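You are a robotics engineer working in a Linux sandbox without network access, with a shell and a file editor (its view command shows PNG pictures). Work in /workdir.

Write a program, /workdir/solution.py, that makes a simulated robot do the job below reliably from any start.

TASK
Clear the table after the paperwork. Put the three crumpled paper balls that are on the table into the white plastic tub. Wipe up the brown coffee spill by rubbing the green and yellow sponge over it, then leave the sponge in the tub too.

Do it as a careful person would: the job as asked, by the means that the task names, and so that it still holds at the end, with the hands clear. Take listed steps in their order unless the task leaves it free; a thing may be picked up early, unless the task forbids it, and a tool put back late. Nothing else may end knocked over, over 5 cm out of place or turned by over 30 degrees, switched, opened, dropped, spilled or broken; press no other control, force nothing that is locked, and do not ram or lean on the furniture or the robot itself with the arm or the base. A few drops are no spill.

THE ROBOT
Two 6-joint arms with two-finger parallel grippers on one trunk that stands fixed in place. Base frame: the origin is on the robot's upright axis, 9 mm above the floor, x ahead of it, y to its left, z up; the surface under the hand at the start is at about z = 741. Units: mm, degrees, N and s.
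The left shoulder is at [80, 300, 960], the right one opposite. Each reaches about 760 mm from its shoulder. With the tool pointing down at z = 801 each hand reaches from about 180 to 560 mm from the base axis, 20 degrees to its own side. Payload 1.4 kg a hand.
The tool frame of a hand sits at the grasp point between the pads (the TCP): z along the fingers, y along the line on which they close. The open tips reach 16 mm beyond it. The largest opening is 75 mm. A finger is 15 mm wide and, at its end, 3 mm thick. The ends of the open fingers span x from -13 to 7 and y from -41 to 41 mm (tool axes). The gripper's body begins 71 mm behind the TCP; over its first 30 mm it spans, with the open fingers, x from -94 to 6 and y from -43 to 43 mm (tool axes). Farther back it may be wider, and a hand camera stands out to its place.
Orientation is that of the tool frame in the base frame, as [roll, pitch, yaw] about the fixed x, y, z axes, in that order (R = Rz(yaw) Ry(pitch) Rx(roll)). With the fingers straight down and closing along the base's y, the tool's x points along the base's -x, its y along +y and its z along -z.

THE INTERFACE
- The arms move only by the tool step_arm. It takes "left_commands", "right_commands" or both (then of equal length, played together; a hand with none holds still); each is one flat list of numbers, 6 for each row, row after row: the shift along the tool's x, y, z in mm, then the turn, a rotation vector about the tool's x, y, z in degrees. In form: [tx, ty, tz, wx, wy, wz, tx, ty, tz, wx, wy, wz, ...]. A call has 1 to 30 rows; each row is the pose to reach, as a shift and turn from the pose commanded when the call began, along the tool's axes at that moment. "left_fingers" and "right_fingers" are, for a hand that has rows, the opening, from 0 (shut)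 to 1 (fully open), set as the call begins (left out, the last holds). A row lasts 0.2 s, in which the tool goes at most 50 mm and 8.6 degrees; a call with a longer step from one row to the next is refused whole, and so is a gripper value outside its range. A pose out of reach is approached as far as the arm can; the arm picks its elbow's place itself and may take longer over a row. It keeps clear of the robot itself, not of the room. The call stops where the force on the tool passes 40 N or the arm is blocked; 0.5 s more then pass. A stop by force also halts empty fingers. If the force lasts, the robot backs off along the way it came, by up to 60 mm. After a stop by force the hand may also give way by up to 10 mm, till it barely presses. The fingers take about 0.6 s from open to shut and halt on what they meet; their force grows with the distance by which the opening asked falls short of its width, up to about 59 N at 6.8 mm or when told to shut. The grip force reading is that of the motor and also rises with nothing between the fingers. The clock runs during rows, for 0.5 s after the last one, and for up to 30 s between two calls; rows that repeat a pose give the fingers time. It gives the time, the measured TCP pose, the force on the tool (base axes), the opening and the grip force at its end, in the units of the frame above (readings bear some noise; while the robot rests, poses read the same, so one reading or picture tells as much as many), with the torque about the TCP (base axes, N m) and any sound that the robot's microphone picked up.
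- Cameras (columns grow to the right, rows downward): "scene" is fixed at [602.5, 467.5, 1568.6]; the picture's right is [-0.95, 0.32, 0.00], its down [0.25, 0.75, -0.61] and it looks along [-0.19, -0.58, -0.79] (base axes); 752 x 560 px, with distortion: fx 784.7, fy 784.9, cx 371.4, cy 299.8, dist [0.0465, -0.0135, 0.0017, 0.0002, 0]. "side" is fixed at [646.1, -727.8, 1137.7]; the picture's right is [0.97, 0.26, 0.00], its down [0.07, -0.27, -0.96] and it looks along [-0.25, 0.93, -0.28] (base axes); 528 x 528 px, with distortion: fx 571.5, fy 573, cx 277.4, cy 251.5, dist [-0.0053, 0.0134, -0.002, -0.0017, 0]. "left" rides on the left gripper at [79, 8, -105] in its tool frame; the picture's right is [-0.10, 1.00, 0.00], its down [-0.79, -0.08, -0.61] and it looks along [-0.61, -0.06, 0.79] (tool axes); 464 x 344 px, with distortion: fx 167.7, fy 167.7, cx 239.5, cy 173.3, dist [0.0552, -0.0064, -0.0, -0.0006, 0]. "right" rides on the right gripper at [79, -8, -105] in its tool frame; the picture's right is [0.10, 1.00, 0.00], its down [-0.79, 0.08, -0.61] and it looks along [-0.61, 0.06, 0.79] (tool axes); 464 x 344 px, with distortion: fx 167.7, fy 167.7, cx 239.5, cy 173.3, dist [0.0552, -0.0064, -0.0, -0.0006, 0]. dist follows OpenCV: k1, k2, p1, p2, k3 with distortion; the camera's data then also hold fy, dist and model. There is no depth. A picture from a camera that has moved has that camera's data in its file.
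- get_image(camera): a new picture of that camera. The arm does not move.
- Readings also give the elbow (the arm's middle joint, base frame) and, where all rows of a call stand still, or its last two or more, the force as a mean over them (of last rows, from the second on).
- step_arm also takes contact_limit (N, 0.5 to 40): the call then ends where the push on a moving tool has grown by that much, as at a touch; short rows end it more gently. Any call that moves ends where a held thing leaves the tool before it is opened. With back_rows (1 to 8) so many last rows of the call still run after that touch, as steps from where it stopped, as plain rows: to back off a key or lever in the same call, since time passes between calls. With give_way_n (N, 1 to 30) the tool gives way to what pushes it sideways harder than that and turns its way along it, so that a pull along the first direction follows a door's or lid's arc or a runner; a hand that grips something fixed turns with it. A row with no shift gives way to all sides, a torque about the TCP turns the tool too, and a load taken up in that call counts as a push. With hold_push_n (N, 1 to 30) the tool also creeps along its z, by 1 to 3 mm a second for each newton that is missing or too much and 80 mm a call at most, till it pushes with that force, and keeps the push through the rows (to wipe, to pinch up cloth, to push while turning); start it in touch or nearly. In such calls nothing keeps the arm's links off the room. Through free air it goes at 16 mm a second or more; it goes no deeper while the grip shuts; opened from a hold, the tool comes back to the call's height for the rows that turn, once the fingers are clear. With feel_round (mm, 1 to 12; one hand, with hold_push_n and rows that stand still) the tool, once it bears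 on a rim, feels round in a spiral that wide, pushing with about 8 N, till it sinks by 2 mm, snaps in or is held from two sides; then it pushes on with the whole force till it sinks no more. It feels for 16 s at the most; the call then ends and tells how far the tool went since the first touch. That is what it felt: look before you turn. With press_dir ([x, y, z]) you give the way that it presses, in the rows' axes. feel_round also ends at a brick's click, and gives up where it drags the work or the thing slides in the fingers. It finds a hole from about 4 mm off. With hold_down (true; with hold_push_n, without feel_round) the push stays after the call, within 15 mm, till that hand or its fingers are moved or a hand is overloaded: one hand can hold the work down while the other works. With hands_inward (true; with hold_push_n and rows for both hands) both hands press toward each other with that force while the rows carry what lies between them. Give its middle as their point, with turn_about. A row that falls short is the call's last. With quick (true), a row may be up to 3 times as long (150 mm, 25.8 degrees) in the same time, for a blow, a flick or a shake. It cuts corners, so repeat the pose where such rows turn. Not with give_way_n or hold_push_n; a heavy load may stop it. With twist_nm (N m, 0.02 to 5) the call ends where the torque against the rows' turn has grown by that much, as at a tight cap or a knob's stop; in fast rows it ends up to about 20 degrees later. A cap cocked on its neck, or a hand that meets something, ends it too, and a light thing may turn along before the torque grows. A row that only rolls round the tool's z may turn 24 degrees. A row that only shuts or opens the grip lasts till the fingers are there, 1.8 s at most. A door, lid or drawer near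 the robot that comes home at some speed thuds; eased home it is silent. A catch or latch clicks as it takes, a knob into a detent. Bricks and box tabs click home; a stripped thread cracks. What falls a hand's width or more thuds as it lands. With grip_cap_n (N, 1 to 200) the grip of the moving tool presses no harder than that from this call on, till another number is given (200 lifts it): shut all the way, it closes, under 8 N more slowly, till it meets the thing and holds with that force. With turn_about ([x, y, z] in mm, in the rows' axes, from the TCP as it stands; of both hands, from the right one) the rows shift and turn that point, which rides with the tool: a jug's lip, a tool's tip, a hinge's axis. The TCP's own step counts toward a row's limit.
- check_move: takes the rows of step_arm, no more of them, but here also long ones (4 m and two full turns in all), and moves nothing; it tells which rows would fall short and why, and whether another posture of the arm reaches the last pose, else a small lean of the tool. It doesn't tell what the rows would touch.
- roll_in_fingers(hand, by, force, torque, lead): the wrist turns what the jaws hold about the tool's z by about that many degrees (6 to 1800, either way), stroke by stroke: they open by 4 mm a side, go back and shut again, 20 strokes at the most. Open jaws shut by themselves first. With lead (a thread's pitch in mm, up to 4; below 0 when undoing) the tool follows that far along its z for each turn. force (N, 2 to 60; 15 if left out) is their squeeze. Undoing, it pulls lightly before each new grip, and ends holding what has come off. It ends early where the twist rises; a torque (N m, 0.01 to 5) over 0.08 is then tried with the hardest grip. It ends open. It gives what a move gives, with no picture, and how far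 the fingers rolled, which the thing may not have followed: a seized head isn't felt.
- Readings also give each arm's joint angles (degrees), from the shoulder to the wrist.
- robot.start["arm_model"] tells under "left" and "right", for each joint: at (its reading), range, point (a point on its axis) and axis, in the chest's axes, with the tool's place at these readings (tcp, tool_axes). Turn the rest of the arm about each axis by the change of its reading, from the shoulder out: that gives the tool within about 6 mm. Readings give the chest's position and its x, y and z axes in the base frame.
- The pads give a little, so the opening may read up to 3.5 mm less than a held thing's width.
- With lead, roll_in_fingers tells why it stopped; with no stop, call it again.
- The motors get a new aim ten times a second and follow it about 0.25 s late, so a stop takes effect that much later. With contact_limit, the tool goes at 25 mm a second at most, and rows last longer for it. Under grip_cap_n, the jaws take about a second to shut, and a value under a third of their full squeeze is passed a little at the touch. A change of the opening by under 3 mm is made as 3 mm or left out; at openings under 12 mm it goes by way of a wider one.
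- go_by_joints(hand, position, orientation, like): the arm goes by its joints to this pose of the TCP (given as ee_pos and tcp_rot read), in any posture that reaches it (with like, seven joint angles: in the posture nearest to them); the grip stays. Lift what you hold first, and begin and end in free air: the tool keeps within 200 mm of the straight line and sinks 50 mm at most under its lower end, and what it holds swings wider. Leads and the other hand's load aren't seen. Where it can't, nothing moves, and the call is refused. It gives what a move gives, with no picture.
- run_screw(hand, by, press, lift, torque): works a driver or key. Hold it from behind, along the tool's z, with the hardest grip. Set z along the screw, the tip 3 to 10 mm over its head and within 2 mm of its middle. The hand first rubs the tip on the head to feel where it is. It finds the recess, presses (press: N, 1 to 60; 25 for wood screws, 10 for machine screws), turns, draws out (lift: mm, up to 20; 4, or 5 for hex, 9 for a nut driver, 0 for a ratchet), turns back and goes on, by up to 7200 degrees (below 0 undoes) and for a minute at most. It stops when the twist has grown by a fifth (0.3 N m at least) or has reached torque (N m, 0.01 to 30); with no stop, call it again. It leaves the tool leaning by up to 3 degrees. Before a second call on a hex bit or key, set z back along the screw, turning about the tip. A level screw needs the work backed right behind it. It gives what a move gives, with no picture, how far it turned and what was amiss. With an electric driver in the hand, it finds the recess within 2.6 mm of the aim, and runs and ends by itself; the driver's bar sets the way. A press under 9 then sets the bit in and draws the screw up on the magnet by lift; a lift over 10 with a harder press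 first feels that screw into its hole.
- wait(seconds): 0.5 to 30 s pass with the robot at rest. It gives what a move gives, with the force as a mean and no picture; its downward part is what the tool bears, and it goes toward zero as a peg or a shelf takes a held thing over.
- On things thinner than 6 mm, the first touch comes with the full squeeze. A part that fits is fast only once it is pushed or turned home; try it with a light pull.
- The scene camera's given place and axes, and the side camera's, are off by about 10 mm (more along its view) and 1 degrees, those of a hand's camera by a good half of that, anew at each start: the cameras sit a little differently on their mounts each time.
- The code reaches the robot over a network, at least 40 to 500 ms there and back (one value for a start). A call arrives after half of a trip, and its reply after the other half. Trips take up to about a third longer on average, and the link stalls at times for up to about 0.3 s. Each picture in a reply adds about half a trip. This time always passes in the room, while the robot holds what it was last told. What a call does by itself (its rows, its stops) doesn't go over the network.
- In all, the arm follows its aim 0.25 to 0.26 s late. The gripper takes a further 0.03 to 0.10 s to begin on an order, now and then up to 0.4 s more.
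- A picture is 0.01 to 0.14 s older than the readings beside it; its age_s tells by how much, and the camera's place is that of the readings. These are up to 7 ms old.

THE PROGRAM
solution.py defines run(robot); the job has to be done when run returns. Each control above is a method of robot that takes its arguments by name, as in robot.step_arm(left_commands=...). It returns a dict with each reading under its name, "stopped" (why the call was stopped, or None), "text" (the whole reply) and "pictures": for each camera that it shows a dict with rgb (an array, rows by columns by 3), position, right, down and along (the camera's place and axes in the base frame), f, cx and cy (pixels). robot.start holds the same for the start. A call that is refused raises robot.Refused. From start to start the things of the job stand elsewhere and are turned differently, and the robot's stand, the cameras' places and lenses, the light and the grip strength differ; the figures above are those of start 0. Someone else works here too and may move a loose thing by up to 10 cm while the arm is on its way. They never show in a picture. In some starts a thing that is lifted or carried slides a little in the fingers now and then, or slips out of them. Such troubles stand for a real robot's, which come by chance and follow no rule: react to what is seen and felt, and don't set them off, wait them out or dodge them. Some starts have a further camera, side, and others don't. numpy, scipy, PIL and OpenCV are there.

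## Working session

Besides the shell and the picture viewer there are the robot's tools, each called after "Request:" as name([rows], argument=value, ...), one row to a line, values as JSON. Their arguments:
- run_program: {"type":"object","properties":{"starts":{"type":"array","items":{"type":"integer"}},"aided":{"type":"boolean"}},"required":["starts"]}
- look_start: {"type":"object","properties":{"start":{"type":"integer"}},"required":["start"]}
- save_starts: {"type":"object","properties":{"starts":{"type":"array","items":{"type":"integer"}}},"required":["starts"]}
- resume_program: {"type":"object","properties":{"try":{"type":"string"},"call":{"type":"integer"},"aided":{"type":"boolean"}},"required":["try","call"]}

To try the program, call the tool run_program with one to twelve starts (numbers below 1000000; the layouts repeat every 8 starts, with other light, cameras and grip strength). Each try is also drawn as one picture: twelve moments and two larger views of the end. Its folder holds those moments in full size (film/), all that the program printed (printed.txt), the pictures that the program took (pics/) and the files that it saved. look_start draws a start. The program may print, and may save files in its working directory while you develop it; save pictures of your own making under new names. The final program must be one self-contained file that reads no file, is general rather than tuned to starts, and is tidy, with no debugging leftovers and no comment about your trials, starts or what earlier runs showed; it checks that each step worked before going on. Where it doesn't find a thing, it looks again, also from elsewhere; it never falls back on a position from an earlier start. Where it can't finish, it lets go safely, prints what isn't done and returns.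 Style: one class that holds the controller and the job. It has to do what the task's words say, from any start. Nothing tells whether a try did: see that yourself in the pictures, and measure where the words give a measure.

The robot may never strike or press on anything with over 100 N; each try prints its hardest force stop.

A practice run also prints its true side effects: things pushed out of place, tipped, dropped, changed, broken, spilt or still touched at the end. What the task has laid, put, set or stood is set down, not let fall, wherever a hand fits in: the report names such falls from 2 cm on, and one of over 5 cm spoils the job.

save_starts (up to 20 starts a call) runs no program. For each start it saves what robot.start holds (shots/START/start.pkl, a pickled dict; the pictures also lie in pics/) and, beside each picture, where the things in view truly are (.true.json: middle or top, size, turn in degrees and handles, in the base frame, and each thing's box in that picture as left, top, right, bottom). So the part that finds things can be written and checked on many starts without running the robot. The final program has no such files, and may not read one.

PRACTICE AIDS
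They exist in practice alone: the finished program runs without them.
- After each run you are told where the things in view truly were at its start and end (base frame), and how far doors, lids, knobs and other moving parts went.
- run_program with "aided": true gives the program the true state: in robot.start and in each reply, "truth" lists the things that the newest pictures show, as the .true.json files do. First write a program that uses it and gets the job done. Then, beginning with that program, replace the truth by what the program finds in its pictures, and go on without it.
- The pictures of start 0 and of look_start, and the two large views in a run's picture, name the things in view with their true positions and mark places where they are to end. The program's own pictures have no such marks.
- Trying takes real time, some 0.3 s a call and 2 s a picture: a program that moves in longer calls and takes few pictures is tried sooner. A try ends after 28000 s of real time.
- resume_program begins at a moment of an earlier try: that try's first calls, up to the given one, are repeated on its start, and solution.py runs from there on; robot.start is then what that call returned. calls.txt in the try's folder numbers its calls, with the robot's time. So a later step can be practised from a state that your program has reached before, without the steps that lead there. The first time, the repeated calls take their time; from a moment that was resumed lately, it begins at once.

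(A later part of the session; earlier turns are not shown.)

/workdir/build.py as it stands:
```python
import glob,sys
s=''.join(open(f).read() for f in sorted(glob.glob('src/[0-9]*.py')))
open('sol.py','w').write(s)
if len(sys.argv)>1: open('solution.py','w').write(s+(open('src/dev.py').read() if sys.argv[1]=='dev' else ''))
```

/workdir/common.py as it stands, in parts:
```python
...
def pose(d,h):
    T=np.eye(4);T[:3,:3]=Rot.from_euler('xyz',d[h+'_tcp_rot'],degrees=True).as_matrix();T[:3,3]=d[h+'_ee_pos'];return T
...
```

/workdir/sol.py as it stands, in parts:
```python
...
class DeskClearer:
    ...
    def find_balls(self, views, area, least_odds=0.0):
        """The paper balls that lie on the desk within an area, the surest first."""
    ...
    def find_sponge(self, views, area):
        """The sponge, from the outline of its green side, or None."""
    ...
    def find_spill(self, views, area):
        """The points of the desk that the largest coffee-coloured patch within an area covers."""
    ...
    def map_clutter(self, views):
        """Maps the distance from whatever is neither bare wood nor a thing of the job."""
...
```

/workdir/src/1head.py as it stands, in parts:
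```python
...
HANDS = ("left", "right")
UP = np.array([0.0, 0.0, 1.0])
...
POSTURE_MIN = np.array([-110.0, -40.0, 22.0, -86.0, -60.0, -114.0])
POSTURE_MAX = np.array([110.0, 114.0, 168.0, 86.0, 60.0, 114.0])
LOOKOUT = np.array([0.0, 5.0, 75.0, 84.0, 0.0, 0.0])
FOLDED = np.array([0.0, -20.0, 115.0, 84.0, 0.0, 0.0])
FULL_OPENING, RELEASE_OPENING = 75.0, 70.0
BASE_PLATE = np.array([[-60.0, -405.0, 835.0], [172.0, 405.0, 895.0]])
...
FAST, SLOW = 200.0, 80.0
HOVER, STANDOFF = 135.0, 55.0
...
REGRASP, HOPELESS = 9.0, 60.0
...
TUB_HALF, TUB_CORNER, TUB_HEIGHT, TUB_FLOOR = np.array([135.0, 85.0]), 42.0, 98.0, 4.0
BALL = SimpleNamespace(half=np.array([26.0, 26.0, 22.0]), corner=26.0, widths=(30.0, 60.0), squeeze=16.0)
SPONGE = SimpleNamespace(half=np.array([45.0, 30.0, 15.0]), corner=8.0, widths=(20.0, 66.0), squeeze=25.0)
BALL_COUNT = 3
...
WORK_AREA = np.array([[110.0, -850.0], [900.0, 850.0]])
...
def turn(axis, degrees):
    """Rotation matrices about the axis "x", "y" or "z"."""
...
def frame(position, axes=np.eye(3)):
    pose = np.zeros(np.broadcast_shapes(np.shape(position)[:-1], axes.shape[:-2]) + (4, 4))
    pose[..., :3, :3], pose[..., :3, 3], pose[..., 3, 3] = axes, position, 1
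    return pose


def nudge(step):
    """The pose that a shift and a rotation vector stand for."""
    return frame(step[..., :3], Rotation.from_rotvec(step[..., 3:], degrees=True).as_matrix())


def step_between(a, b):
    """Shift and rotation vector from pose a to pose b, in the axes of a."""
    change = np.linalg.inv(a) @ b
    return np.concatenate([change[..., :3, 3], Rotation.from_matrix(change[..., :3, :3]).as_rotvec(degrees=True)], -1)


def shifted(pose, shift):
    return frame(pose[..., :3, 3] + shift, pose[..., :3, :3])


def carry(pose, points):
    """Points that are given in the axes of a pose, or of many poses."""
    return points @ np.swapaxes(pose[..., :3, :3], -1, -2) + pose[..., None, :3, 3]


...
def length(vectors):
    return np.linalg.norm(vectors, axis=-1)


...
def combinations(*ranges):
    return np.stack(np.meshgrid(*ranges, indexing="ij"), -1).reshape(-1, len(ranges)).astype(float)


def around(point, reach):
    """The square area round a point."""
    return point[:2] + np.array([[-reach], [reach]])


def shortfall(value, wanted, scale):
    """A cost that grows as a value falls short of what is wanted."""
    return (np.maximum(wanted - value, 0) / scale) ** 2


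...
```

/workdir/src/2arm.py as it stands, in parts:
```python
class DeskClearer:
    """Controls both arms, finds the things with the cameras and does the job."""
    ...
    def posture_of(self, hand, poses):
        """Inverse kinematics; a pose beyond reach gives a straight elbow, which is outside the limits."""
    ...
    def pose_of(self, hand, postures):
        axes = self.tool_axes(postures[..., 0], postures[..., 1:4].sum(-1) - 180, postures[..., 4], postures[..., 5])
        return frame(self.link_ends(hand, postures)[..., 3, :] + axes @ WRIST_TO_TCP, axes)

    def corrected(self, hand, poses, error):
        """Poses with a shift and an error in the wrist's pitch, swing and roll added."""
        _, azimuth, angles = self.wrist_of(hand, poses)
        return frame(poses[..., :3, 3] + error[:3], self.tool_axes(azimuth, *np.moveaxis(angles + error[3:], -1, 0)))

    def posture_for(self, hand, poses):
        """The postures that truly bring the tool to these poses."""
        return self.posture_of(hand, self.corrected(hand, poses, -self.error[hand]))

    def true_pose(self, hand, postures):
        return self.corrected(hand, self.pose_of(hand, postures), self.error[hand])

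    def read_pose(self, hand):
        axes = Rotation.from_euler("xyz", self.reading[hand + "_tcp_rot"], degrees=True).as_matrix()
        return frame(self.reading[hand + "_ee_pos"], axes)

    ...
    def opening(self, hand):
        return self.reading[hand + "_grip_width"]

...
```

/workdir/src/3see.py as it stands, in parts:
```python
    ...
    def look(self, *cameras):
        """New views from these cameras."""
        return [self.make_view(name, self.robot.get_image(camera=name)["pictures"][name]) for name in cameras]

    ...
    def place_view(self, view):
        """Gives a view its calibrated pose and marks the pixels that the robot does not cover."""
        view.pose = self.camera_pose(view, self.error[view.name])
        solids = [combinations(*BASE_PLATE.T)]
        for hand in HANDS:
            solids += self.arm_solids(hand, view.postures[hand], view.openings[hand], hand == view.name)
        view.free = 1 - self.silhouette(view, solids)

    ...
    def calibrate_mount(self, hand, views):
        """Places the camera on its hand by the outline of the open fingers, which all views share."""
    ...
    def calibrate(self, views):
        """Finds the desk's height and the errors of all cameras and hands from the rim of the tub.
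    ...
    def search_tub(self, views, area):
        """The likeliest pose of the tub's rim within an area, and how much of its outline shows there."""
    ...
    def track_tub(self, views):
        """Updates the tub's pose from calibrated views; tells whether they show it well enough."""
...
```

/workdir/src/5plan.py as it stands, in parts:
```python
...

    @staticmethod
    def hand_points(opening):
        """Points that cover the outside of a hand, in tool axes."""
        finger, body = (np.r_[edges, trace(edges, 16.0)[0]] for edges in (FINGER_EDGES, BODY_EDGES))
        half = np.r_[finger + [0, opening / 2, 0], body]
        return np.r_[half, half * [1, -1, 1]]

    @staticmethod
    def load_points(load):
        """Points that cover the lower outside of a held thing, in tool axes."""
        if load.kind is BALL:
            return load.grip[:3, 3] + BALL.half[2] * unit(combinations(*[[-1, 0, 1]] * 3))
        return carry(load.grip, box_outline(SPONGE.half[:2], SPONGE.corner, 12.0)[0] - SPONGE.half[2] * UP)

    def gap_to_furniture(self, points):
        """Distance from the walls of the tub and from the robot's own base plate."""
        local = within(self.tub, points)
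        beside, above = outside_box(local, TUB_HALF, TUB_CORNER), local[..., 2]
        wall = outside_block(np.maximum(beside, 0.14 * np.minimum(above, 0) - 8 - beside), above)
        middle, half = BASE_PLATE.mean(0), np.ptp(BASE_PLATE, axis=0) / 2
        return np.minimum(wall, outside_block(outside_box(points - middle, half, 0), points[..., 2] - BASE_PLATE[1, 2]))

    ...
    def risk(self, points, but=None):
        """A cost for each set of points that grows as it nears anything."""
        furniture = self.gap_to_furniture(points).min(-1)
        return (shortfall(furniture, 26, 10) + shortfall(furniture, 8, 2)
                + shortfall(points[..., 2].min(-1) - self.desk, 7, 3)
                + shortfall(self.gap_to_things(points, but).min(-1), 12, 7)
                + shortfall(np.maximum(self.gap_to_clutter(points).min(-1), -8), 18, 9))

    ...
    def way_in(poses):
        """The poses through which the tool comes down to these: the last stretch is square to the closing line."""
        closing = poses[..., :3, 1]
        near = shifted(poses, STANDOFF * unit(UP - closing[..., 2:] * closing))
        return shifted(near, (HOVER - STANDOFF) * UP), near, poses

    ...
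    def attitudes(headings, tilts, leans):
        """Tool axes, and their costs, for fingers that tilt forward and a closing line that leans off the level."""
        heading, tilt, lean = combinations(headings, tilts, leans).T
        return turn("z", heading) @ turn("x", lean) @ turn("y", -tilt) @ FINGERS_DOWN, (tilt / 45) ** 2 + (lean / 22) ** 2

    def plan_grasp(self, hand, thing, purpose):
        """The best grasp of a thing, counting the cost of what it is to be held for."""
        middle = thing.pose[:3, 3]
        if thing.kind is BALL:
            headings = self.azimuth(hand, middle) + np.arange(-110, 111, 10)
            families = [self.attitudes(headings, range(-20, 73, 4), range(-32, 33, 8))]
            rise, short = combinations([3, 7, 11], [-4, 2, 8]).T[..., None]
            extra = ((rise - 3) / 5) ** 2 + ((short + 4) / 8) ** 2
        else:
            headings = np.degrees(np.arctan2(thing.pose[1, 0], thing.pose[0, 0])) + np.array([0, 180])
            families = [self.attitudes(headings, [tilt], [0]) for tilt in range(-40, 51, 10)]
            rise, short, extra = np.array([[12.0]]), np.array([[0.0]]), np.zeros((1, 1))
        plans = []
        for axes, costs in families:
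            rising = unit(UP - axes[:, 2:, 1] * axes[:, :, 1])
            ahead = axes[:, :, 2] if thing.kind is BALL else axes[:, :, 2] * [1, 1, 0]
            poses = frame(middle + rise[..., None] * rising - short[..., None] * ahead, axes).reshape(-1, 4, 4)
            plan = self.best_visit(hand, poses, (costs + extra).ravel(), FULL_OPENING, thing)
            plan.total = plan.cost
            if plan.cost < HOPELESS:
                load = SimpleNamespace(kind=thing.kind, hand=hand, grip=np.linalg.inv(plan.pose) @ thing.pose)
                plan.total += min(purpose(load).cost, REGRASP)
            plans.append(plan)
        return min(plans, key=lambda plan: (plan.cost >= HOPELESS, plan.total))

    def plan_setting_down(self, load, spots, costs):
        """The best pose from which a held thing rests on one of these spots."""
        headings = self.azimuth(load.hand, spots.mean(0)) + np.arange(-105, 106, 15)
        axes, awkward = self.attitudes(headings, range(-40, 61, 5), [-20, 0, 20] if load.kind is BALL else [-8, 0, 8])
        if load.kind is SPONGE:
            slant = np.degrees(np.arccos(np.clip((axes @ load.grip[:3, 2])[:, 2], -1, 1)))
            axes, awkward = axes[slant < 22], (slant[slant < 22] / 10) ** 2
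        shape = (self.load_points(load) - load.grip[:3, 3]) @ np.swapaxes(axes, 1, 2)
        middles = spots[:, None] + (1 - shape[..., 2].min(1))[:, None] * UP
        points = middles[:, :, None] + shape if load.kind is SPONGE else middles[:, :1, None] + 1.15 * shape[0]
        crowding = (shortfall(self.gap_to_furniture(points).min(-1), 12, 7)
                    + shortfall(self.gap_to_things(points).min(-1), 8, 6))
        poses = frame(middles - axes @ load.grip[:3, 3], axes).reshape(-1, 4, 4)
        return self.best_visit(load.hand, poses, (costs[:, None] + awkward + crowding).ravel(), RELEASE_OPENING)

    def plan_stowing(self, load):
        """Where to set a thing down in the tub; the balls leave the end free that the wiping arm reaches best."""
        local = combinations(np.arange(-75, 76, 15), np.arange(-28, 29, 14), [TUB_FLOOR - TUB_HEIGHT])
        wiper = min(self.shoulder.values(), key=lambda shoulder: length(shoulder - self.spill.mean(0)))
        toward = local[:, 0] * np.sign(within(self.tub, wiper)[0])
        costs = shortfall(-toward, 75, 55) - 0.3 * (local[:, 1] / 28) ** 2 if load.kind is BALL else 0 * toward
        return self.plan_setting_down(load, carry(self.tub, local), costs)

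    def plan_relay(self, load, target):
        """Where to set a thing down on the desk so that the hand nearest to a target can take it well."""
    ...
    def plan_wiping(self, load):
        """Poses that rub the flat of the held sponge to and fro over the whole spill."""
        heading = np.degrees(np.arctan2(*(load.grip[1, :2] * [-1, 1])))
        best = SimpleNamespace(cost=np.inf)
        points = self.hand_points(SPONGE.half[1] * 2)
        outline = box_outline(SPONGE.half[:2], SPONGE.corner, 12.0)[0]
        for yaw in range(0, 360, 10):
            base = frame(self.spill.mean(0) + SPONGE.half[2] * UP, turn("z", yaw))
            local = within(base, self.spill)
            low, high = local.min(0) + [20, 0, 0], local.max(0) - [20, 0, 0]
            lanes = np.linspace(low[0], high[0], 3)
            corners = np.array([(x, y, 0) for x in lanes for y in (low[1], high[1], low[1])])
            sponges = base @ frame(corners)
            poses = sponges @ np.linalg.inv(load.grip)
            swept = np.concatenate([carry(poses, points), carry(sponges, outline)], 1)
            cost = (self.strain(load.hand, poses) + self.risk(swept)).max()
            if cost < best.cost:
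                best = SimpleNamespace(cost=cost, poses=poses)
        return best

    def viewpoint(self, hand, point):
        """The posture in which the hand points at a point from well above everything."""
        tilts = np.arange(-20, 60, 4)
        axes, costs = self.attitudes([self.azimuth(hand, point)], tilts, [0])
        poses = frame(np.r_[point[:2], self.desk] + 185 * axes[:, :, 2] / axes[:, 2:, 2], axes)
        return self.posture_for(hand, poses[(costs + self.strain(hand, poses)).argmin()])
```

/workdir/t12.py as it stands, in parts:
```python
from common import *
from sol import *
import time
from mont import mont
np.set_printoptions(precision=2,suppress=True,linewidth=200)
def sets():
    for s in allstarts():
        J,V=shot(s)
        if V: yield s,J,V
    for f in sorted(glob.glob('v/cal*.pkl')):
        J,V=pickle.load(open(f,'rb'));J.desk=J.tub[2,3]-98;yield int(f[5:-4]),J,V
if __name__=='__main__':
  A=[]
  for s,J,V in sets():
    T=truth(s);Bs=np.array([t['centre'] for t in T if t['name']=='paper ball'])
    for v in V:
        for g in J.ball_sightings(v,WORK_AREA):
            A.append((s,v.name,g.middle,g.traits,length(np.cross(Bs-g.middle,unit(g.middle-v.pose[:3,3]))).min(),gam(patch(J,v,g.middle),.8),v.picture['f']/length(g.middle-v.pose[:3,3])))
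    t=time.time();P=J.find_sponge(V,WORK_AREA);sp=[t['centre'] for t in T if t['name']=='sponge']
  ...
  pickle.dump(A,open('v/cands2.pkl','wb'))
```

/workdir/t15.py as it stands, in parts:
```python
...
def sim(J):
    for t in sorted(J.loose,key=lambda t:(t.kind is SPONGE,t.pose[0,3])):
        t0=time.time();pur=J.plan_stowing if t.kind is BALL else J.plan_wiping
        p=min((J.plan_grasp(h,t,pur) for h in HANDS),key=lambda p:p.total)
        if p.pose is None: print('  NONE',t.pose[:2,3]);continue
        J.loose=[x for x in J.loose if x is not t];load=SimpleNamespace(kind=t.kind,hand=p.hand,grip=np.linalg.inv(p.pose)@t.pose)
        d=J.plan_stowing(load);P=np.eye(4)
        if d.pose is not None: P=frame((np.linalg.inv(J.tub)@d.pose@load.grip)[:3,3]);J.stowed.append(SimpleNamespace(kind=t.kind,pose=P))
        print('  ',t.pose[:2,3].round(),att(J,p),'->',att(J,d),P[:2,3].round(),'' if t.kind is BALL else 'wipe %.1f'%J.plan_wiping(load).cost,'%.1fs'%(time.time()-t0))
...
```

```bash
cd /workdir && python - <<'E'
s=open('src/5plan.py').read()
s=s.replace('''            families = [self.attitudes(headings, [tilt], [0]) for tilt in range(-40, 51, 10)]
            rise, short, extra = np.array([[12.0]]), np.array([[0.0]]), np.zeros((1, 1))
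''','''            families = [self.attitudes(headings, [tilt], range(-15, 16, 5)) for tilt in range(-40, 51, 10)]
            families = [(axes, costs + (axes[:, 2, 1] / 0.15) ** 2) for axes, costs in families]
            rise, short = combinations([9, 12, 15], [-14, -2, 10]).T[..., None]
            extra = ((rise - 10) / 4) ** 2 + ((short + 2) / 9) ** 2
''')
s=s.replace('''                load = SimpleNamespace(kind=thing.kind, hand=hand, grip=np.linalg.inv(plan.pose) @ thing.pose)
                plan.total += min(purpose(load).cost, REGRASP)
''','''                plan.total += purpose(self.as_load(hand, plan.pose, thing))
''')
s=s.replace('''    def plan_grasp(''','''    @staticmethod
    def as_load(hand, tool, thing):
        """A thing as it is held once the fingers have centred it and squared it between them."""
        grip = np.linalg.inv(tool) @ thing.pose
        pitch = np.degrees(np.arctan2(grip[0, 2], grip[2, 2]))
        return SimpleNamespace(kind=thing.kind, hand=hand, grip=frame(grip[:3, 3] * [1, 0, 1], turn("y", pitch)))

    def plan_grasp(''')
s=s.replace('''        heading = np.degrees(np.arctan2(*(load.grip[1, :2] * [-1, 1])))
''','')
s=s.replace("shortfall(furniture, 26, 10) + shortfall(furniture, 8, 2)","shortfall(furniture, 24, 10) + shortfall(furniture, 8, 3)")
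s=s.replace(".ravel(), RELEASE_OPENING)",".ravel(), load.kind.release)")
s=s.replace("np.arange(-75, 76, 15), np.arange(-28, 29, 14)","np.arange(-84, 85, 12), np.arange(-30, 31, 15)")
s=s.replace("costs = shortfall(-toward, 75, 55) - 0.3 * (local[:, 1] / 28) ** 2 if load.kind is BALL else 0 * toward","costs = (toward + 48) / 18 - 0.7 * (local[:, 1] / 30) ** 2 if load.kind is BALL else 0 * toward")
open('src/5plan.py','w').write(s)
s=open('src/1head.py').read()
s=s.replace("FULL_OPENING, RELEASE_OPENING = 75.0, 70.0","FULL_OPENING = 75.0").replace("squeeze=16.0)","squeeze=16.0, release=64.0)").replace("squeeze=25.0)","squeeze=25.0, release=70.0)")
open('src/1head.py','w').write(s)
s=open('t15.py').read()
s=s.replace("pur=J.plan_stowing if t.kind is BALL else J.plan_wiping","pur=J.stowing_cost if t.kind is BALL else J.wiping_cost").replace("SimpleNamespace(kind=t.kind,hand=p.hand,grip=np.linalg.inv(p.pose)@t.pose)","J.as_load(p.hand,p.pose,t)")
open('t15.py','w').write(s)
E
cat >> src/5plan.py <<'E'

    def stowing_cost(self, load):
        return min(self.plan_stowing(load).cost, REGRASP)

    def wiping_cost(self, load):
        return min(self.plan_wiping(load).cost, REGRASP) + 0.3 * self.stowing_cost(load)
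E
cat > src/6move.py <<'E'

    # ------------------------------------------------------------------ moving

    def aimed_posture(self, hand):
        return self.posture_of(hand, self.aim[hand])

    def chain(self, hand, postures, steps):
        """Finely spaced postures from the commanded one through these."""
        corners = np.r_[[self.aimed_posture(hand)], np.clip(postures, POSTURE_MIN, POSTURE_MAX)]
        return np.concatenate(np.linspace(corners[:-1], corners[1:], steps, axis=1))

    def follow(self, hand, postures, speed, **options):
        """Leads an arm through postures, easing in and out; tells whether it went all the way."""
        path = self.pose_of(hand, self.chain(hand, postures, 500))
        steps = step_between(path[:-1], path[1:])
        effort = np.cumsum(np.maximum(length(steps[:, :3]) / (0.2 * speed), length(steps[:, 3:]) / 7.5))
        share = np.linspace(0, 1, int(1.5 * effort[-1]) + 3)[1:]
        rows = path[1:][np.searchsorted(effort, effort[-1] * share * share * (3 - 2 * share))]
        for part in np.split(rows, range(30, len(rows), 30)):
            commands = step_between(self.aim[hand], part).ravel().tolist()
            self.reading = self.robot.step_arm(**{hand + "_commands": commands}, **options)
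            self.aim[hand] = part[-1]
            if self.reading["stopped"] or "out of reach" in self.reading["text"]:
                self.aim[hand] = path[length(step_between(self.read_pose(hand), path) * [1, 1, 1, 4, 4, 4]).argmin()]
            if self.reading["stopped"]:
                return False
        return True

    def glide(self, hand, goal, speed=SLOW, **options):
        """Moves the tool straight to a pose, allowing for how far it trails its command."""
        target, read, aim = self.corrected(hand, goal, -self.error[hand]), self.read_pose(hand), self.aim[hand]
        trail = np.clip(aim[:3, 3] - read[:3, 3], -15, 15)
        line = aim @ nudge(np.linspace(0, step_between(aim, shifted(target, trail)), 7)[1:])
        return self.follow(hand, self.posture_of(hand, line), speed, **options)

    def settle(self, hand, goal):
        """Brings the tool to a pose against the friction of the joints."""
        for _ in range(3):
            if length(self.tool(hand)[:3, 3] - goal[:3, 3]) > 1.5 and not self.glide(hand, goal):
                return False
        return True

    def rise(self, hand):
        """Lifts the tool straight up, clear of everything on the desk, as far as the arm allows."""
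        tool = self.tool(hand)
        stages = shifted(tool, np.arange(10, self.desk + 30 + HOVER - tool[2, 3], 10)[:, None] * UP)
        if len(stages) > 1:
            self.follow(hand, self.posture_for(hand, stages), SLOW)

    def travel(self, hand, posture):
        """Takes an arm to a posture over the things on the desk, by the shortest way that is clear."""
        start = self.aimed_posture(hand)
        points = self.hand_points(self.opening(hand))
        if self.held and self.held.hand == hand:
            points = np.r_[points, self.load_points(self.held)]
        ends = np.array([start, posture])
        high = ends * [1, 0, 0, 0, 1, 1] + LOOKOUT

        def cost(lift):
            swept = carry(self.true_pose(hand, self.chain(hand, way(lift), 25)), points)
            gaps = np.minimum(self.gap_to_furniture(swept), swept[..., 2] - self.desk - 70).min(1)
            return lift + shortfall(gaps.min(), min(gaps[0], gaps[-1], 30), 8)

        def way(lift):
            return np.r_[ends + lift * (high - ends), [posture]]

        return self.follow(hand, way(min((0, 0.15, 0.3, 0.6, 1), key=cost)), 0.7 * FAST if self.held else FAST)

    def park(self, hand):
        """Folds an arm out to its side, out of the way of the other and of the cameras."""
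        parked = FOLDED + [75 * np.sign(self.shoulder[hand][1]), 0, 0, 0, 0, 0]
        if np.abs(self.aimed_posture(hand) - parked).max() > 3:
            self.rise(hand)
            self.travel(hand, LOOKOUT + [self.aimed_posture(hand)[0], 0, 10, 0, 0, 0])
            self.follow(hand, [parked], FAST)

    def set_fingers(self, hand, opening, squeeze=200.0):
        self.reading = self.robot.step_arm(**{hand + "_commands": [0.0] * 6 * (4 if opening else 8),
                                              hand + "_fingers": opening / FULL_OPENING}, grip_cap_n=squeeze)
E
cat > src/7job.py <<'E'

    # ------------------------------------------------------------------ surveying

    def look_from(self, hand, postures):
        """Views from a hand's camera in these postures, all high above the desk; the arm ends parked."""
        views = []
        for posture in postures:
            self.follow(hand, [posture], FAST)
            views += self.look(hand)
        self.park(hand)
        return views

    def look_all_round(self, offset):
        """Views of the whole desk from all cameras."""
        for hand in HANDS:
            self.park(hand)
        views = self.look(*self.fixed_cameras)
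        for hand, side in zip(HANDS, (1, -1)):
            views += self.look_from(hand, [[side * (azimuth + offset), 22, 58, 72, 0, 0] for azimuth in (35, 0, -35)])
        return views

    def get_bearings(self):
        """Finds the tub, calibrates the cameras and the hands on it, and takes stock of the desk."""
        for hand in HANDS:
            self.follow(hand, [LOOKOUT + [self.aimed_posture(hand)[0], 0, 10, 0, 0, 0]], FAST, **{hand + "_fingers": 1})
            self.park(hand)
        views = self.look(*self.fixed_cameras)
        for offset in (0, 18, None):
            score, self.tub = max((self.search_tub([view], WORK_AREA) for view in views), key=lambda found: found[0])
            if score > 0.62 or offset is None:
                break
            views = self.look_all_round(offset)
        if score < 0.5:
            raise RuntimeError("the tub was not found")
        for hand in HANDS:
            azimuth = np.clip(self.azimuth(hand, self.tub[:3, 3]), -60, 60)
            views += self.look_from(hand, SURVEY + [azimuth, 0, 0, 0, 0, 0])
            self.calibrate_mount(hand, [view for view in views if view.name == hand])
        for view in views:
            self.place_view(view)
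        agreeing = self.calibrate(views)
        self.fixed_cameras = [name for name in self.fixed_cameras if name in agreeing]
        self.take_stock([view for view in views if view.name in agreeing or view.name in HANDS])

    def take_stock(self, views):
        """Notes what lies on the desk."""
        sponge = self.find_sponge(views, WORK_AREA)
        self.loose = self.find_balls(views, WORK_AREA)[:BALL_COUNT] + ([sponge] if sponge else [])
        spill = self.find_spill(views, WORK_AREA)
        if len(spill):
            self.spill = spill
        self.map_clutter(views)

    def lying(self, kind):
        return [thing for thing in self.loose if thing.kind is kind]

    def refind(self, thing, views, reach, least_odds=0.0):
        """Looks for a thing near where it lay; returns it, or one like it, as it lies now, or None."""
        area = around(thing.pose[:3, 3], reach)
        found = self.find_balls(views, area, least_odds) if thing.kind is BALL else [self.find_sponge(views, area)]
        found = [new for new in found if new]

        def apart(a, b):
            return length(a.pose[:3, 3] - b.pose[:3, 3])

        self.loose = found + [old for old in self.loose
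                              if old is not thing and all(apart(old, new) > 42 for new in found)]
        return min(found, key=lambda new: apart(new, thing), default=None)

    # ------------------------------------------------------------------ handling

    def holding(self):
        """Whether the thing that was taken is still between the fingers."""
        if self.held and not self.held.kind.widths[0] < self.opening(self.held.hand) < self.held.kind.widths[1]:
            hand, self.held = self.held.hand, None
            self.rise(hand)
            self.set_fingers(hand, FULL_OPENING)
        return bool(self.held)

    def pick_up(self, thing, purpose):
        """Takes a thing from the desk, looking again on the way; tells whether it is held."""
        hand = min((self.plan_grasp(hand, thing, purpose) for hand in HANDS), key=lambda plan: plan.total).hand
        self.park(HANDS[hand == HANDS[0]])
        self.travel(hand, self.viewpoint(hand, thing.pose[:3, 3]))
        views = self.look(hand, *self.fixed_cameras[:1])
        self.track_tub(views[:1]) or self.track_tub(views)
        thing = self.refind(thing, views, 140)
        if not thing:
            return False
        plan = self.plan_grasp(hand, thing, purpose)
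        if plan.cost >= HOPELESS:
            return False
        hover, near, goal = self.way_in(plan.pose)
        seen = self.travel(hand, self.posture_for(hand, hover)) and self.glide(hand, near)
        seen = seen and self.refind(thing, self.look(hand) + views[:thing.kind is BALL], 40, -3.0)
        if seen:
            change = seen.pose @ np.linalg.inv(thing.pose)
            if change[0, 0] < 0:
                change = seen.pose @ frame(np.zeros(3), turn("z", 180)) @ np.linalg.inv(thing.pose)
            near, goal = change @ near, change @ goal
            if self.settle(hand, near) and self.glide(hand, (near + goal) / 2) and self.settle(hand, goal):
                self.set_fingers(hand, 0, thing.kind.squeeze)
                self.held = self.as_load(hand, self.tool(hand), seen)
                self.loose = [other for other in self.loose if other is not seen]
        self.rise(hand)
        return self.holding()

    def set_down(self, plan):
        """Lowers the held thing to a pose and lets go; returns it as it lies, or None if it was lost before."""
        load = self.held
        hover, near, goal = self.way_in(plan.pose)
        arrived = (self.travel(load.hand, self.posture_for(load.hand, hover)) and self.glide(load.hand, near)
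                   and self.glide(load.hand, goal))
        if not self.holding() or not arrived:
            self.rise(load.hand)
            return None
        thing = SimpleNamespace(kind=load.kind, pose=self.tool(load.hand) @ load.grip)
        self.set_fingers(load.hand, max(load.kind.release, self.opening(load.hand) + 10))
        self.held = None
        self.glide(load.hand, near)
        self.rise(load.hand)
        self.set_fingers(load.hand, FULL_OPENING)
        thing.pose = frame(thing.pose[:3, 3], turn("z", np.degrees(np.arctan2(-thing.pose[0, 1], thing.pose[1, 1]))))
        return thing

    def relay(self, target):
        """Sets the held thing down where it can be taken better; tells whether there is such a place."""
        plan = self.plan_relay(self.held, target)
        if plan.cost < HOPELESS and (thing := self.set_down(plan)):
            self.loose.insert(0, thing)
        return plan.cost < HOPELESS

    def fetch(self, kind, purpose, attempt):
        """Has a thing of this kind in a hand, unless this try fails."""
        if self.holding():
            return True
        if not self.lying(kind):
            self.take_stock(self.look_all_round(12 * (attempt % 3 - 1)))
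        return bool(self.lying(kind)) and self.pick_up(min(self.lying(kind), key=lambda t: t.pose[0, 3]), purpose)

    def stow(self, kind, count):
        """Puts things of a kind into the tub until it holds this many of them."""
        for attempt in range(4 * count + 2):
            if sum(thing.kind is kind for thing in self.stowed) >= count:
                return True
            if not self.fetch(kind, self.stowing_cost, attempt):
                continue
            hand = self.held.hand
            if self.plan_stowing(self.held).cost > REGRASP and not self.relayed:
                self.relayed = True
                if self.relay(self.tub[:3, 3]):
                    continue
            self.travel(hand, self.viewpoint(hand, self.tub[:3, 3]))
            if not self.holding():
                continue
            views = self.look(hand)
            self.track_tub(views) or self.track_tub(views + self.look(*self.fixed_cameras))
            plan = self.plan_stowing(self.held)
            if plan.cost < HOPELESS and (thing := self.set_down(plan)):
                thing.pose = np.linalg.inv(self.tub) @ thing.pose
                self.stowed.append(thing)
                self.relayed = False
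        return False

    def wipe(self):
        for attempt in range(6):
            if not self.fetch(SPONGE, self.wiping_cost, attempt):
                continue
            hand = self.held.hand
            plan = self.plan_wiping(self.held)
            if plan.cost > REGRASP and self.relay(self.spill.mean(0)):
                continue
            hover, near, goal = self.way_in(plan.poses[0])
            self.travel(hand, self.posture_for(hand, hover))
            self.glide(hand, shifted(goal, 3 * UP))
            down = (-self.aim[hand][2, :3]).tolist()
            self.reading = self.robot.step_arm(**{hand + "_commands": [0.0] * 48}, hold_push_n=5, press_dir=down)
            for lane in np.split(plan.poses, 3):
                self.follow(hand, self.posture_for(hand, lane), SLOW, hold_push_n=5, press_dir=down)
                self.look(hand, *self.fixed_cameras)
            self.rise(hand)
            self.travel(hand, self.viewpoint(hand, self.spill.mean(0)))
            self.look(hand, *self.fixed_cameras)
            return True

    def run(self):
        self.relayed = False
        self.get_bearings()
        self.stow(BALL, BALL_COUNT)
        self.wipe()
        self.stow(SPONGE, 1)
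        for hand in HANDS:
            self.park(hand)


def run(robot):
    DeskClearer(robot).run()
E
sed -i 's/            self.travel(hand, LOOKOUT + \[self.aimed_posture(hand)\[0\], 0, 10, 0, 0, 0\])/            self.follow(hand, [LOOKOUT + [self.aimed_posture(hand)[0], 0, 10, 0, 0, 0], parked], FAST)/; /            self.follow(hand, \[parked\], FAST)/d' src/6move.py
cat > src/dev.py <<'E'


# ---- development recorder
import pickle, time, traceback
np.set_printoptions(precision=1, suppress=True, linewidth=200)
_LOG = []
def _say(*a):
    _LOG.append(' '.join(str(x) for x in a))
def _fmt(x):
    if isinstance(x, SimpleNamespace):
        d = vars(x)
        if 'log' in d: return 'v:' + x.name
        o = ('B' if x.kind is BALL else 'S') if 'kind' in d else ''
        if 'hand' in d: o += x.hand[0]
        if d.get('pose') is not None: o += _fmt(x.pose)
        if 'grip' in d: o += 'g' + _fmt(x.grip[:3, 3])
        return o + ''.join(' %s=%.1f' % (k, d[k]) for k in ('cost', 'total', 'votes', 'score') if k in d)
    if isinstance(x, np.ndarray):
        if x.shape == (4, 4): return '(%.0f %.0f %.0f|%.0f t%.0f)' % (*x[:3, 3], np.degrees(np.arctan2(-x[0, 1], x[1, 1])), np.degrees(np.arccos(min(1, abs(x[2, 2])))))
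        return str(x.round(0).astype(int)) if x.size <= 6 and x.ndim == 1 else 'arr%s' % (x.shape,)
    if isinstance(x, (list, tuple)): return '[' + ', '.join(map(_fmt, x[:5])) + ']'
    if callable(x): return ''
    return '%.1f' % x if isinstance(x, float) else str(x)
class _Rec:
    def __init__(s, robot):
        s.r = robot; s.start = robot.start; s.Refused = robot.Refused; s.calls = []
    def __getattr__(s, name):
        def f(**kw):
            r = getattr(s.r, name)(**kw)
            s.calls.append((name, kw, {k: v for k, v in r.items() if k != 'pictures'}))
            n = len(s.calls)
            extra = [k + ':' + str(v)[:150] for k, v in r.items() if v and k not in s.start and k != 'truth']
            if r.get('stopped') or extra: _say('   #%d' % n, 'STOP' if r.get('stopped') else '', r.get('stopped') or '', *extra)
            return r
        return f
def _wrap(name):
    f = getattr(DeskClearer, name)
    def g(self, *a, **k):
        n0 = len(self.robot.calls)
        r = f(self, *a, **k); x = ''
        if name == 'set_fingers': x = 'w=%.1f f=%.1f tool %s trail %s F%s' % (self.opening(a[0]), self.reading[a[0] + '_grasp_force'], _fmt(self.tool(a[0])), _fmt((self.aim[a[0]] - self.read_pose(a[0]))[:3, 3]), self.reading[a[0] + '_contact_force'])
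        if name in ('track_tub', 'calibrate'): x = _fmt(self.tub)
        if name == 'calibrate': x += str({h: self.error[h].round(1).tolist() for h in HANDS})
        if name == 'take_stock': x = _fmt(self.loose) + (_fmt(self.spill.mean(0)) if self.spill is not None else '')
        if name == 'look': x = 'pic%d' % sum(c[0] == 'get_image' for c in self.robot.calls); a = ()
        if name == 'pick_up': x = _fmt(self.held)
        _say('#%d-%d' % (n0, len(self.robot.calls)), name, *map(_fmt, a), '->', _fmt(r), x)
        return r
    setattr(DeskClearer, name, g)
for _n in 'set_fingers track_tub calibrate take_stock refind pick_up set_down relay plan_grasp stow wipe rub find_spill find_in_tub coffee_left'.split():
    if hasattr(DeskClearer, _n): _wrap(_n)
def run(robot):
    rec = _Rec(robot); t = time.process_time()
    try: DeskClearer(rec).run()
    except Exception: _say(traceback.format_exc()); print(traceback.format_exc()[-600:])
    pickle.dump(({k: v for k, v in robot.start.items()}, rec.calls), open('rec.pkl', 'wb'))
    open('log.txt', 'w').write('\n'.join(_LOG) + '\n')
    print('calls', len(rec.calls), 'cpu %.0f' % (time.process_time() - t))
E
python build.py dev && python t15.py
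```

```text
0 [((17.9), (11.0)), ((17.5), (7.0)), ((13.3), (14.0))] 641 4.3s
   [559. -97.] r c0.8 q[22 58 67 31  0 -3] tilt20 lean0 gap26/9/59 -> r c0.8 q[ 43  64  61  22 -28 -40] tilt40 lean0 gap7/15/54 [84. -0.]  1.3s
   [ 600. -195.] r c0.8 q[10 58 68 28  8 17] tilt24 lean0 gap129/8/67 -> r c3.0 q[41 59 62 45 11 44] tilt15 lean0 gap17/14/94 [  0. -30.]  0.9s
   [701.  25.] r c6.7 q[27 82 37  0  8 22] tilt57 lean-16 gap20/4/20 -> r c6.6 q[ 46  56  67  46  -8 -50] tilt10 lean0 gap13/17/102 [-60.  -0.]  1.5s
   [418. -92.] r c1.5 q[ 26  34 114   9  23  47] tilt30 lean0 gap16/10/35 -> r c5.4 q[47 51 77 37 16 52] tilt20 lean0 gap9/22/104 [-60.  -0.] wipe 0.0 3.2s
1 [((18.2), (18.0)), ((12.4), (26.0)), ((8.5), (14.0))] 643 3.9s
   [560.  18.] l c1.0 q[-30  60  65  24   2  -1] tilt28 lean0 gap57/9/91 -> l c-0.2 q[ -8  30 123  -4   8  11] tilt30 lean0 gap12/14/86 [72.  0.]  1.6s
   [641.  -4.] l c1.3 q[-28  69  59   2   2  -1] tilt48 lean0 gap84/6/36 -> l c2.5 q[ -7  35 109  28   3  12] tilt5 lean0 gap13/9/79 [12.  0.]  1.2s
   [717. 226.] l c1.4 q[-8 70 60 -4 11  6] tilt52 lean0 gap23/6/68 -> l c5.8 q[ -9  29 120  28   1  14] tilt0 lean0 gap13/9/90 [-48.   0.]  0.7s
   [452.  89.] r c0.9 q[40 54 79 13 23 30] tilt40 lean0 gap35/7/179 -> r c15.6 q[ 67  65  56  26 -29 -51] tilt41 lean8 gap-1/11/24 [-60.   0.] wipe 0.0 3.1s
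2 [((14.3), (2.0)), ((13.1), (9.0)), ((12.0), (10.0))] 678 3.7s
   [521. -42.] l c1.2 q[-34  61  66  21  -9  -9] tilt36 lean0 gap52/8/102 -> l c0.1 q[-10  34 110  37 -12 -80] tilt10 lean0 gap14/14/77 [48. 30.]  1.6s
   [566.  96.] l c1.3 q[-24  59  68  29  14  29] tilt32 lean0 gap30/9/120 -> l c0.5 q[-14  37 106  43   8 105] tilt10 lean0 gap15/14/90 [ 48. -30.]  1.4s
   [568. 176.] l c2.9 q[-16  61  62  42  20  50] tilt28 lean0 gap12/8/52 -> l c4.4 q[-10  22 131  23 -16 -64] tilt15 lean0 gap16/12/135 [-24.  30.]  1.5s
   [285. -71.] r c0.1 q[ 43  42 101  45   2 -14] tilt10 lean0 gap32/7/116 -> r c33.8 q[  64   61   56   55   -9 -103] tilt9 lean8 gap-4/21/95 [-72. -15.] wipe 0.0 3.7s
3 [((20.7), (9.0)), ((10.2), (21.0)), ((8.7), (20.0))] 579 4.0s
   [444.  17.] l c0.6 q[-36  54  72  42   4  21] tilt12 lean0 gap25/8/80 -> l c-0.0 q[-16  28 117  30 -10 -63] tilt10 lean0 gap14/15/80 [48. 30.]  1.4s
   [652. -40.] l c2.3 q[-30  73  53  -3  -1   2] tilt56 lean0 gap84/7/89 -> l c0.9 q[-21  30 112  38   9 107] tilt10 lean0 gap15/14/88 [ 48. -30.]  1.1s
   [666.  82.] l c1.4 q[-19  66  65  -5  -1   2] tilt52 lean0 gap44/6/76 -> l c4.5 q[-18  16 137  19 -14 -60] tilt15 lean0 gap18/8/127 [-24.  30.]  1.2s
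   [252.  22.] l c15.9 q[-52  38 101  52 -19 -95] tilt22 lean-10 gap9/3/-6 -> l c4.1 q[-20   8 146   8 -14 -59] tilt21 lean8 gap21/14/119 [-24.  15.] wipe 0.0 3.6s
34 [((14.4), (18.0)), ((9.1), (15.0)), ((8.0), (6.0))] 637 4.3s
   [ 673. -123.] r c1.2 q[15 64 67  0  7 13] tilt48 lean0 gap137/6/63 -> r c5.2 q[ 46  74  48   5 -27 -14] tilt55 lean0 gap3/12/71 [60.  0.]  1.0s
   [720.  12.] r c8.7 q[23 82 34  4 22 49] tilt59 lean-24 gap22/6/68 -> r c3.8 q[47 61 60 28 -2 52] tilt28 lean-20 gap22/10/128 [-12. -30.]  0.8s
   [722.  94.] l c36.5 q[-17  76  39  15 -11 -36] tilt52 lean24 gap-5/6/16 -> l c3.2 q[-17  51  73  51 -16 -62] tilt15 lean0 gap24/26/120 [-12.  30.]  0.6s
   [ 444. -155.] r c1.7 q[ 21  29 123  -4   0   8] tilt30 lean0 gap131/7/7 -> r c14.9 q[37 69 52 11 21 36] tilt50 lean-8 gap3/25/56 [60.  0.] wipe 0.0 3.0s
4 [((10.9), (18.0)), ((6.6), (12.0)), ((2.6), (31.0))] 576 4.0s
   [ 308. -572.] r c0.7 q[-50  40  99  35  -2 -17] tilt8 lean0 gap99/10/16 -> r c-0.3 q[ 7 43 93 39  7 38] tilt10 lean0 gap15/15/68 [-48.  30.]  0.9s
   [ 388. -421.] r c0.5 q[-21  44  96  43   0   2] tilt0 lean0 gap62/5/58 -> r c4.2 q[ 14  41  98  38  -8 -57] tilt10 lean0 gap12/9/54 [12. -0.]  1.6s
   [ 668. -443.] r c1.2 q[-12  66  62   7  -8  -6] tilt48 lean0 gap44/6/20 -> r c4.3 q[ 13  40 106   5 -25 -34] tilt40 lean0 gap4/10/61 [-84. -15.]  0.9s
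   [ 232. -288.] r c4.5 q[-13  21 140  32   4 -46] tilt11 lean-5 gap14/7/4 -> r c1.8 q[  8  50  85  54   8 -52] tilt10 lean0 gap14/15/56 [24. -0.] wipe 0.1 1.9s
5 [((19.6), (11.0)), ((14.9), (10.0)), ((11.8), (11.0))] 688 5.3s
   [432. -77.] r c0.6 q[ 26  46  90  42  -1 -80] tilt0 lean0 gap25/6/46 -> r c-0.2 q[48 50 80 41  7 44] tilt10 lean0 gap14/9/54 [ 48. -30.]  1.6s
   [ 479. -180.] l c1.8 q[-48  68  58   7   0   0] tilt48 lean0 gap23/6/12 -> l c-0.2 q[-35  39 101  35  -8 -51] tilt10 lean0 gap15/8/54 [48. 30.]  1.3s
   [565.  64.] l c4.5 q[-20  59  68  23 -21 -17] tilt37 lean-8 gap15/8/6 -> l c3.8 q[-41  34 108  32   7  44] tilt10 lean0 gap14/18/57 [-12.  -0.]  2.2s
   [ 240. -142.] r c8.9 q[ 39  21 131  28   9  13] tilt10 lean10 gap11/7/-4 -> r c1.6 q[ 52  49  80  48  -1 -49] tilt0 lean0 gap14/19/58 [-24.  -0.] wipe 0.0 3.4s
```

```bash
cd /workdir && sed -i 's/^FOLDED = .*/&\nSURVEY = np.array([[0, 0, 105, 45, 0, 0], [-25, 5, 75, 84, 0, 0], [15, 5, 75, 84, 0, 0], [0, 25, 65, 84, 0, 70],\n                   [0, 30, 55, 80, 0, 0], [0, 25, 65, 84, 0, -70]], float)/' src/1head.py && python build.py dev
```

```text
(no output)
```

Request:
run_program(starts=[2], aided=true)

```text
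start 2: the program ran to its end; ended at 416 s after 167 calls; force stops 0; side effects: none; picture: runs/007_start2/film.png
truly, at the start (base frame, mm): paper ball middle [530.0, -46.0, 762.0], turned 120.0 degrees; white tub middle [354.0, 214.0, 792.0], turned -174.0 degrees; paper ball middle [569.0, 178.0, 763.0], turned -92.0 degrees; paper ball middle [574.0, 101.0, 762.0], turned -98.0 degrees; sponge middle [289.0, -77.0, 758.0]; eraser middle [554.0, 299.0, 748.0], turned -154.0 degrees; stapler arm middle [611.0, -185.0, 782.0], turned to -0.0 degrees (shut 0.0, open 5.0); staple carrier middle [611.0, -186.0, 770.0], turned to -0.0 degrees (shut 0.0, open 10.0); third printed page middle [331.0, -516.0, 742.0], its own corners [[422.0, -329.0, 742.0], [207.0, -349.0, 742.0], [240.0, -703.0, 745.0], [455.0, -684.0, 743.0]], 100% lying open; second printed page middle [333.0, -518.0, 742.0], its own corners [[427.0, -332.0, 742.0], [211.0, -349.0, 742.0], [240.0, -704.0, 746.0], [456.0, -686.0, 744.0]], 100% lying open; first printed page middle [333.0, -519.0, 743.0], its own corners [[425.0, -332.0, 743.0], [210.0, -351.0, 743.0], [240.0, -706.0, 746.0], [456.0, -687.0, 744.0]], 100% lying open; staple magazine middle [609.0, -169.0, 766.0], slid to 0.0 (shut 0.0, open 60.0); stapler middle [611.0, -186.0, 750.0], turned -175.0 degrees; cardboard tray middle [612.0, -462.0, 767.0], turned -174.0 degrees; loose job slip middle [435.0, 584.0, 742.0], its own corners [[394.0, 634.0, 742.0], [401.0, 529.0, 742.0], [475.0, 534.0, 742.0], [468.0, 639.0, 742.0]], 100% lying open; marker pen middle [710.0, 340.0, 751.0], turned -159.0 degrees
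truly, at the end (base frame, mm): paper ball middle [399.0, 257.0, 765.0], turned 93.0 degrees; white tub middle [351.0, 221.0, 792.0], turned 180.0 degrees; paper ball middle [304.0, 259.0, 766.0], turned -172.0 degrees; paper ball middle [409.0, 185.0, 765.0], turned -19.0 degrees; sponge middle [319.0, 218.0, 782.0]; third printed page middle [331.0, -516.0, 742.0], its own corners [[422.0, -329.0, 742.0], [207.0, -349.0, 742.0], [240.0, -703.0, 745.0], [455.0, -684.0, 743.0]], 100% lying open; first printed page middle [333.0, -519.0, 743.0], its own corners [[425.0, -332.0, 743.0], [210.0, -351.0, 743.0], [240.0, -706.0, 746.0], [456.0, -687.0, 744.0]], 100% lying open; second printed page middle [333.0, -518.0, 742.0], its own corners [[427.0, -332.0, 742.0], [211.0, -349.0, 742.0], [240.0, -704.0, 746.0], [456.0, -686.0, 744.0]], 100% lying open
truly, parts that move: stapler arm turns from 0 (shut) to 5 (open) degrees: -0 at the start, -0 to -0 on the way, -0 at the end; staple carrier turns from 0 (shut) to 10 (open) degrees: -0 at the start, -0 to -0 on the way, -0 at the end; staple magazine slides from 0 (shut) to 60 (open) mm: 0 at the start, 0 to 0 on the way, 0 at the end; punch lever turns from 0 (shut) to 17 (open) degrees: -0 at the start, -0 to -0 on the way, -0 at the end; punch pins slides from 0 (shut) to 9 (open) mm: -0 at the start, -0 to -0 on the way, -0 at the end
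calls 167 cpu 31
```

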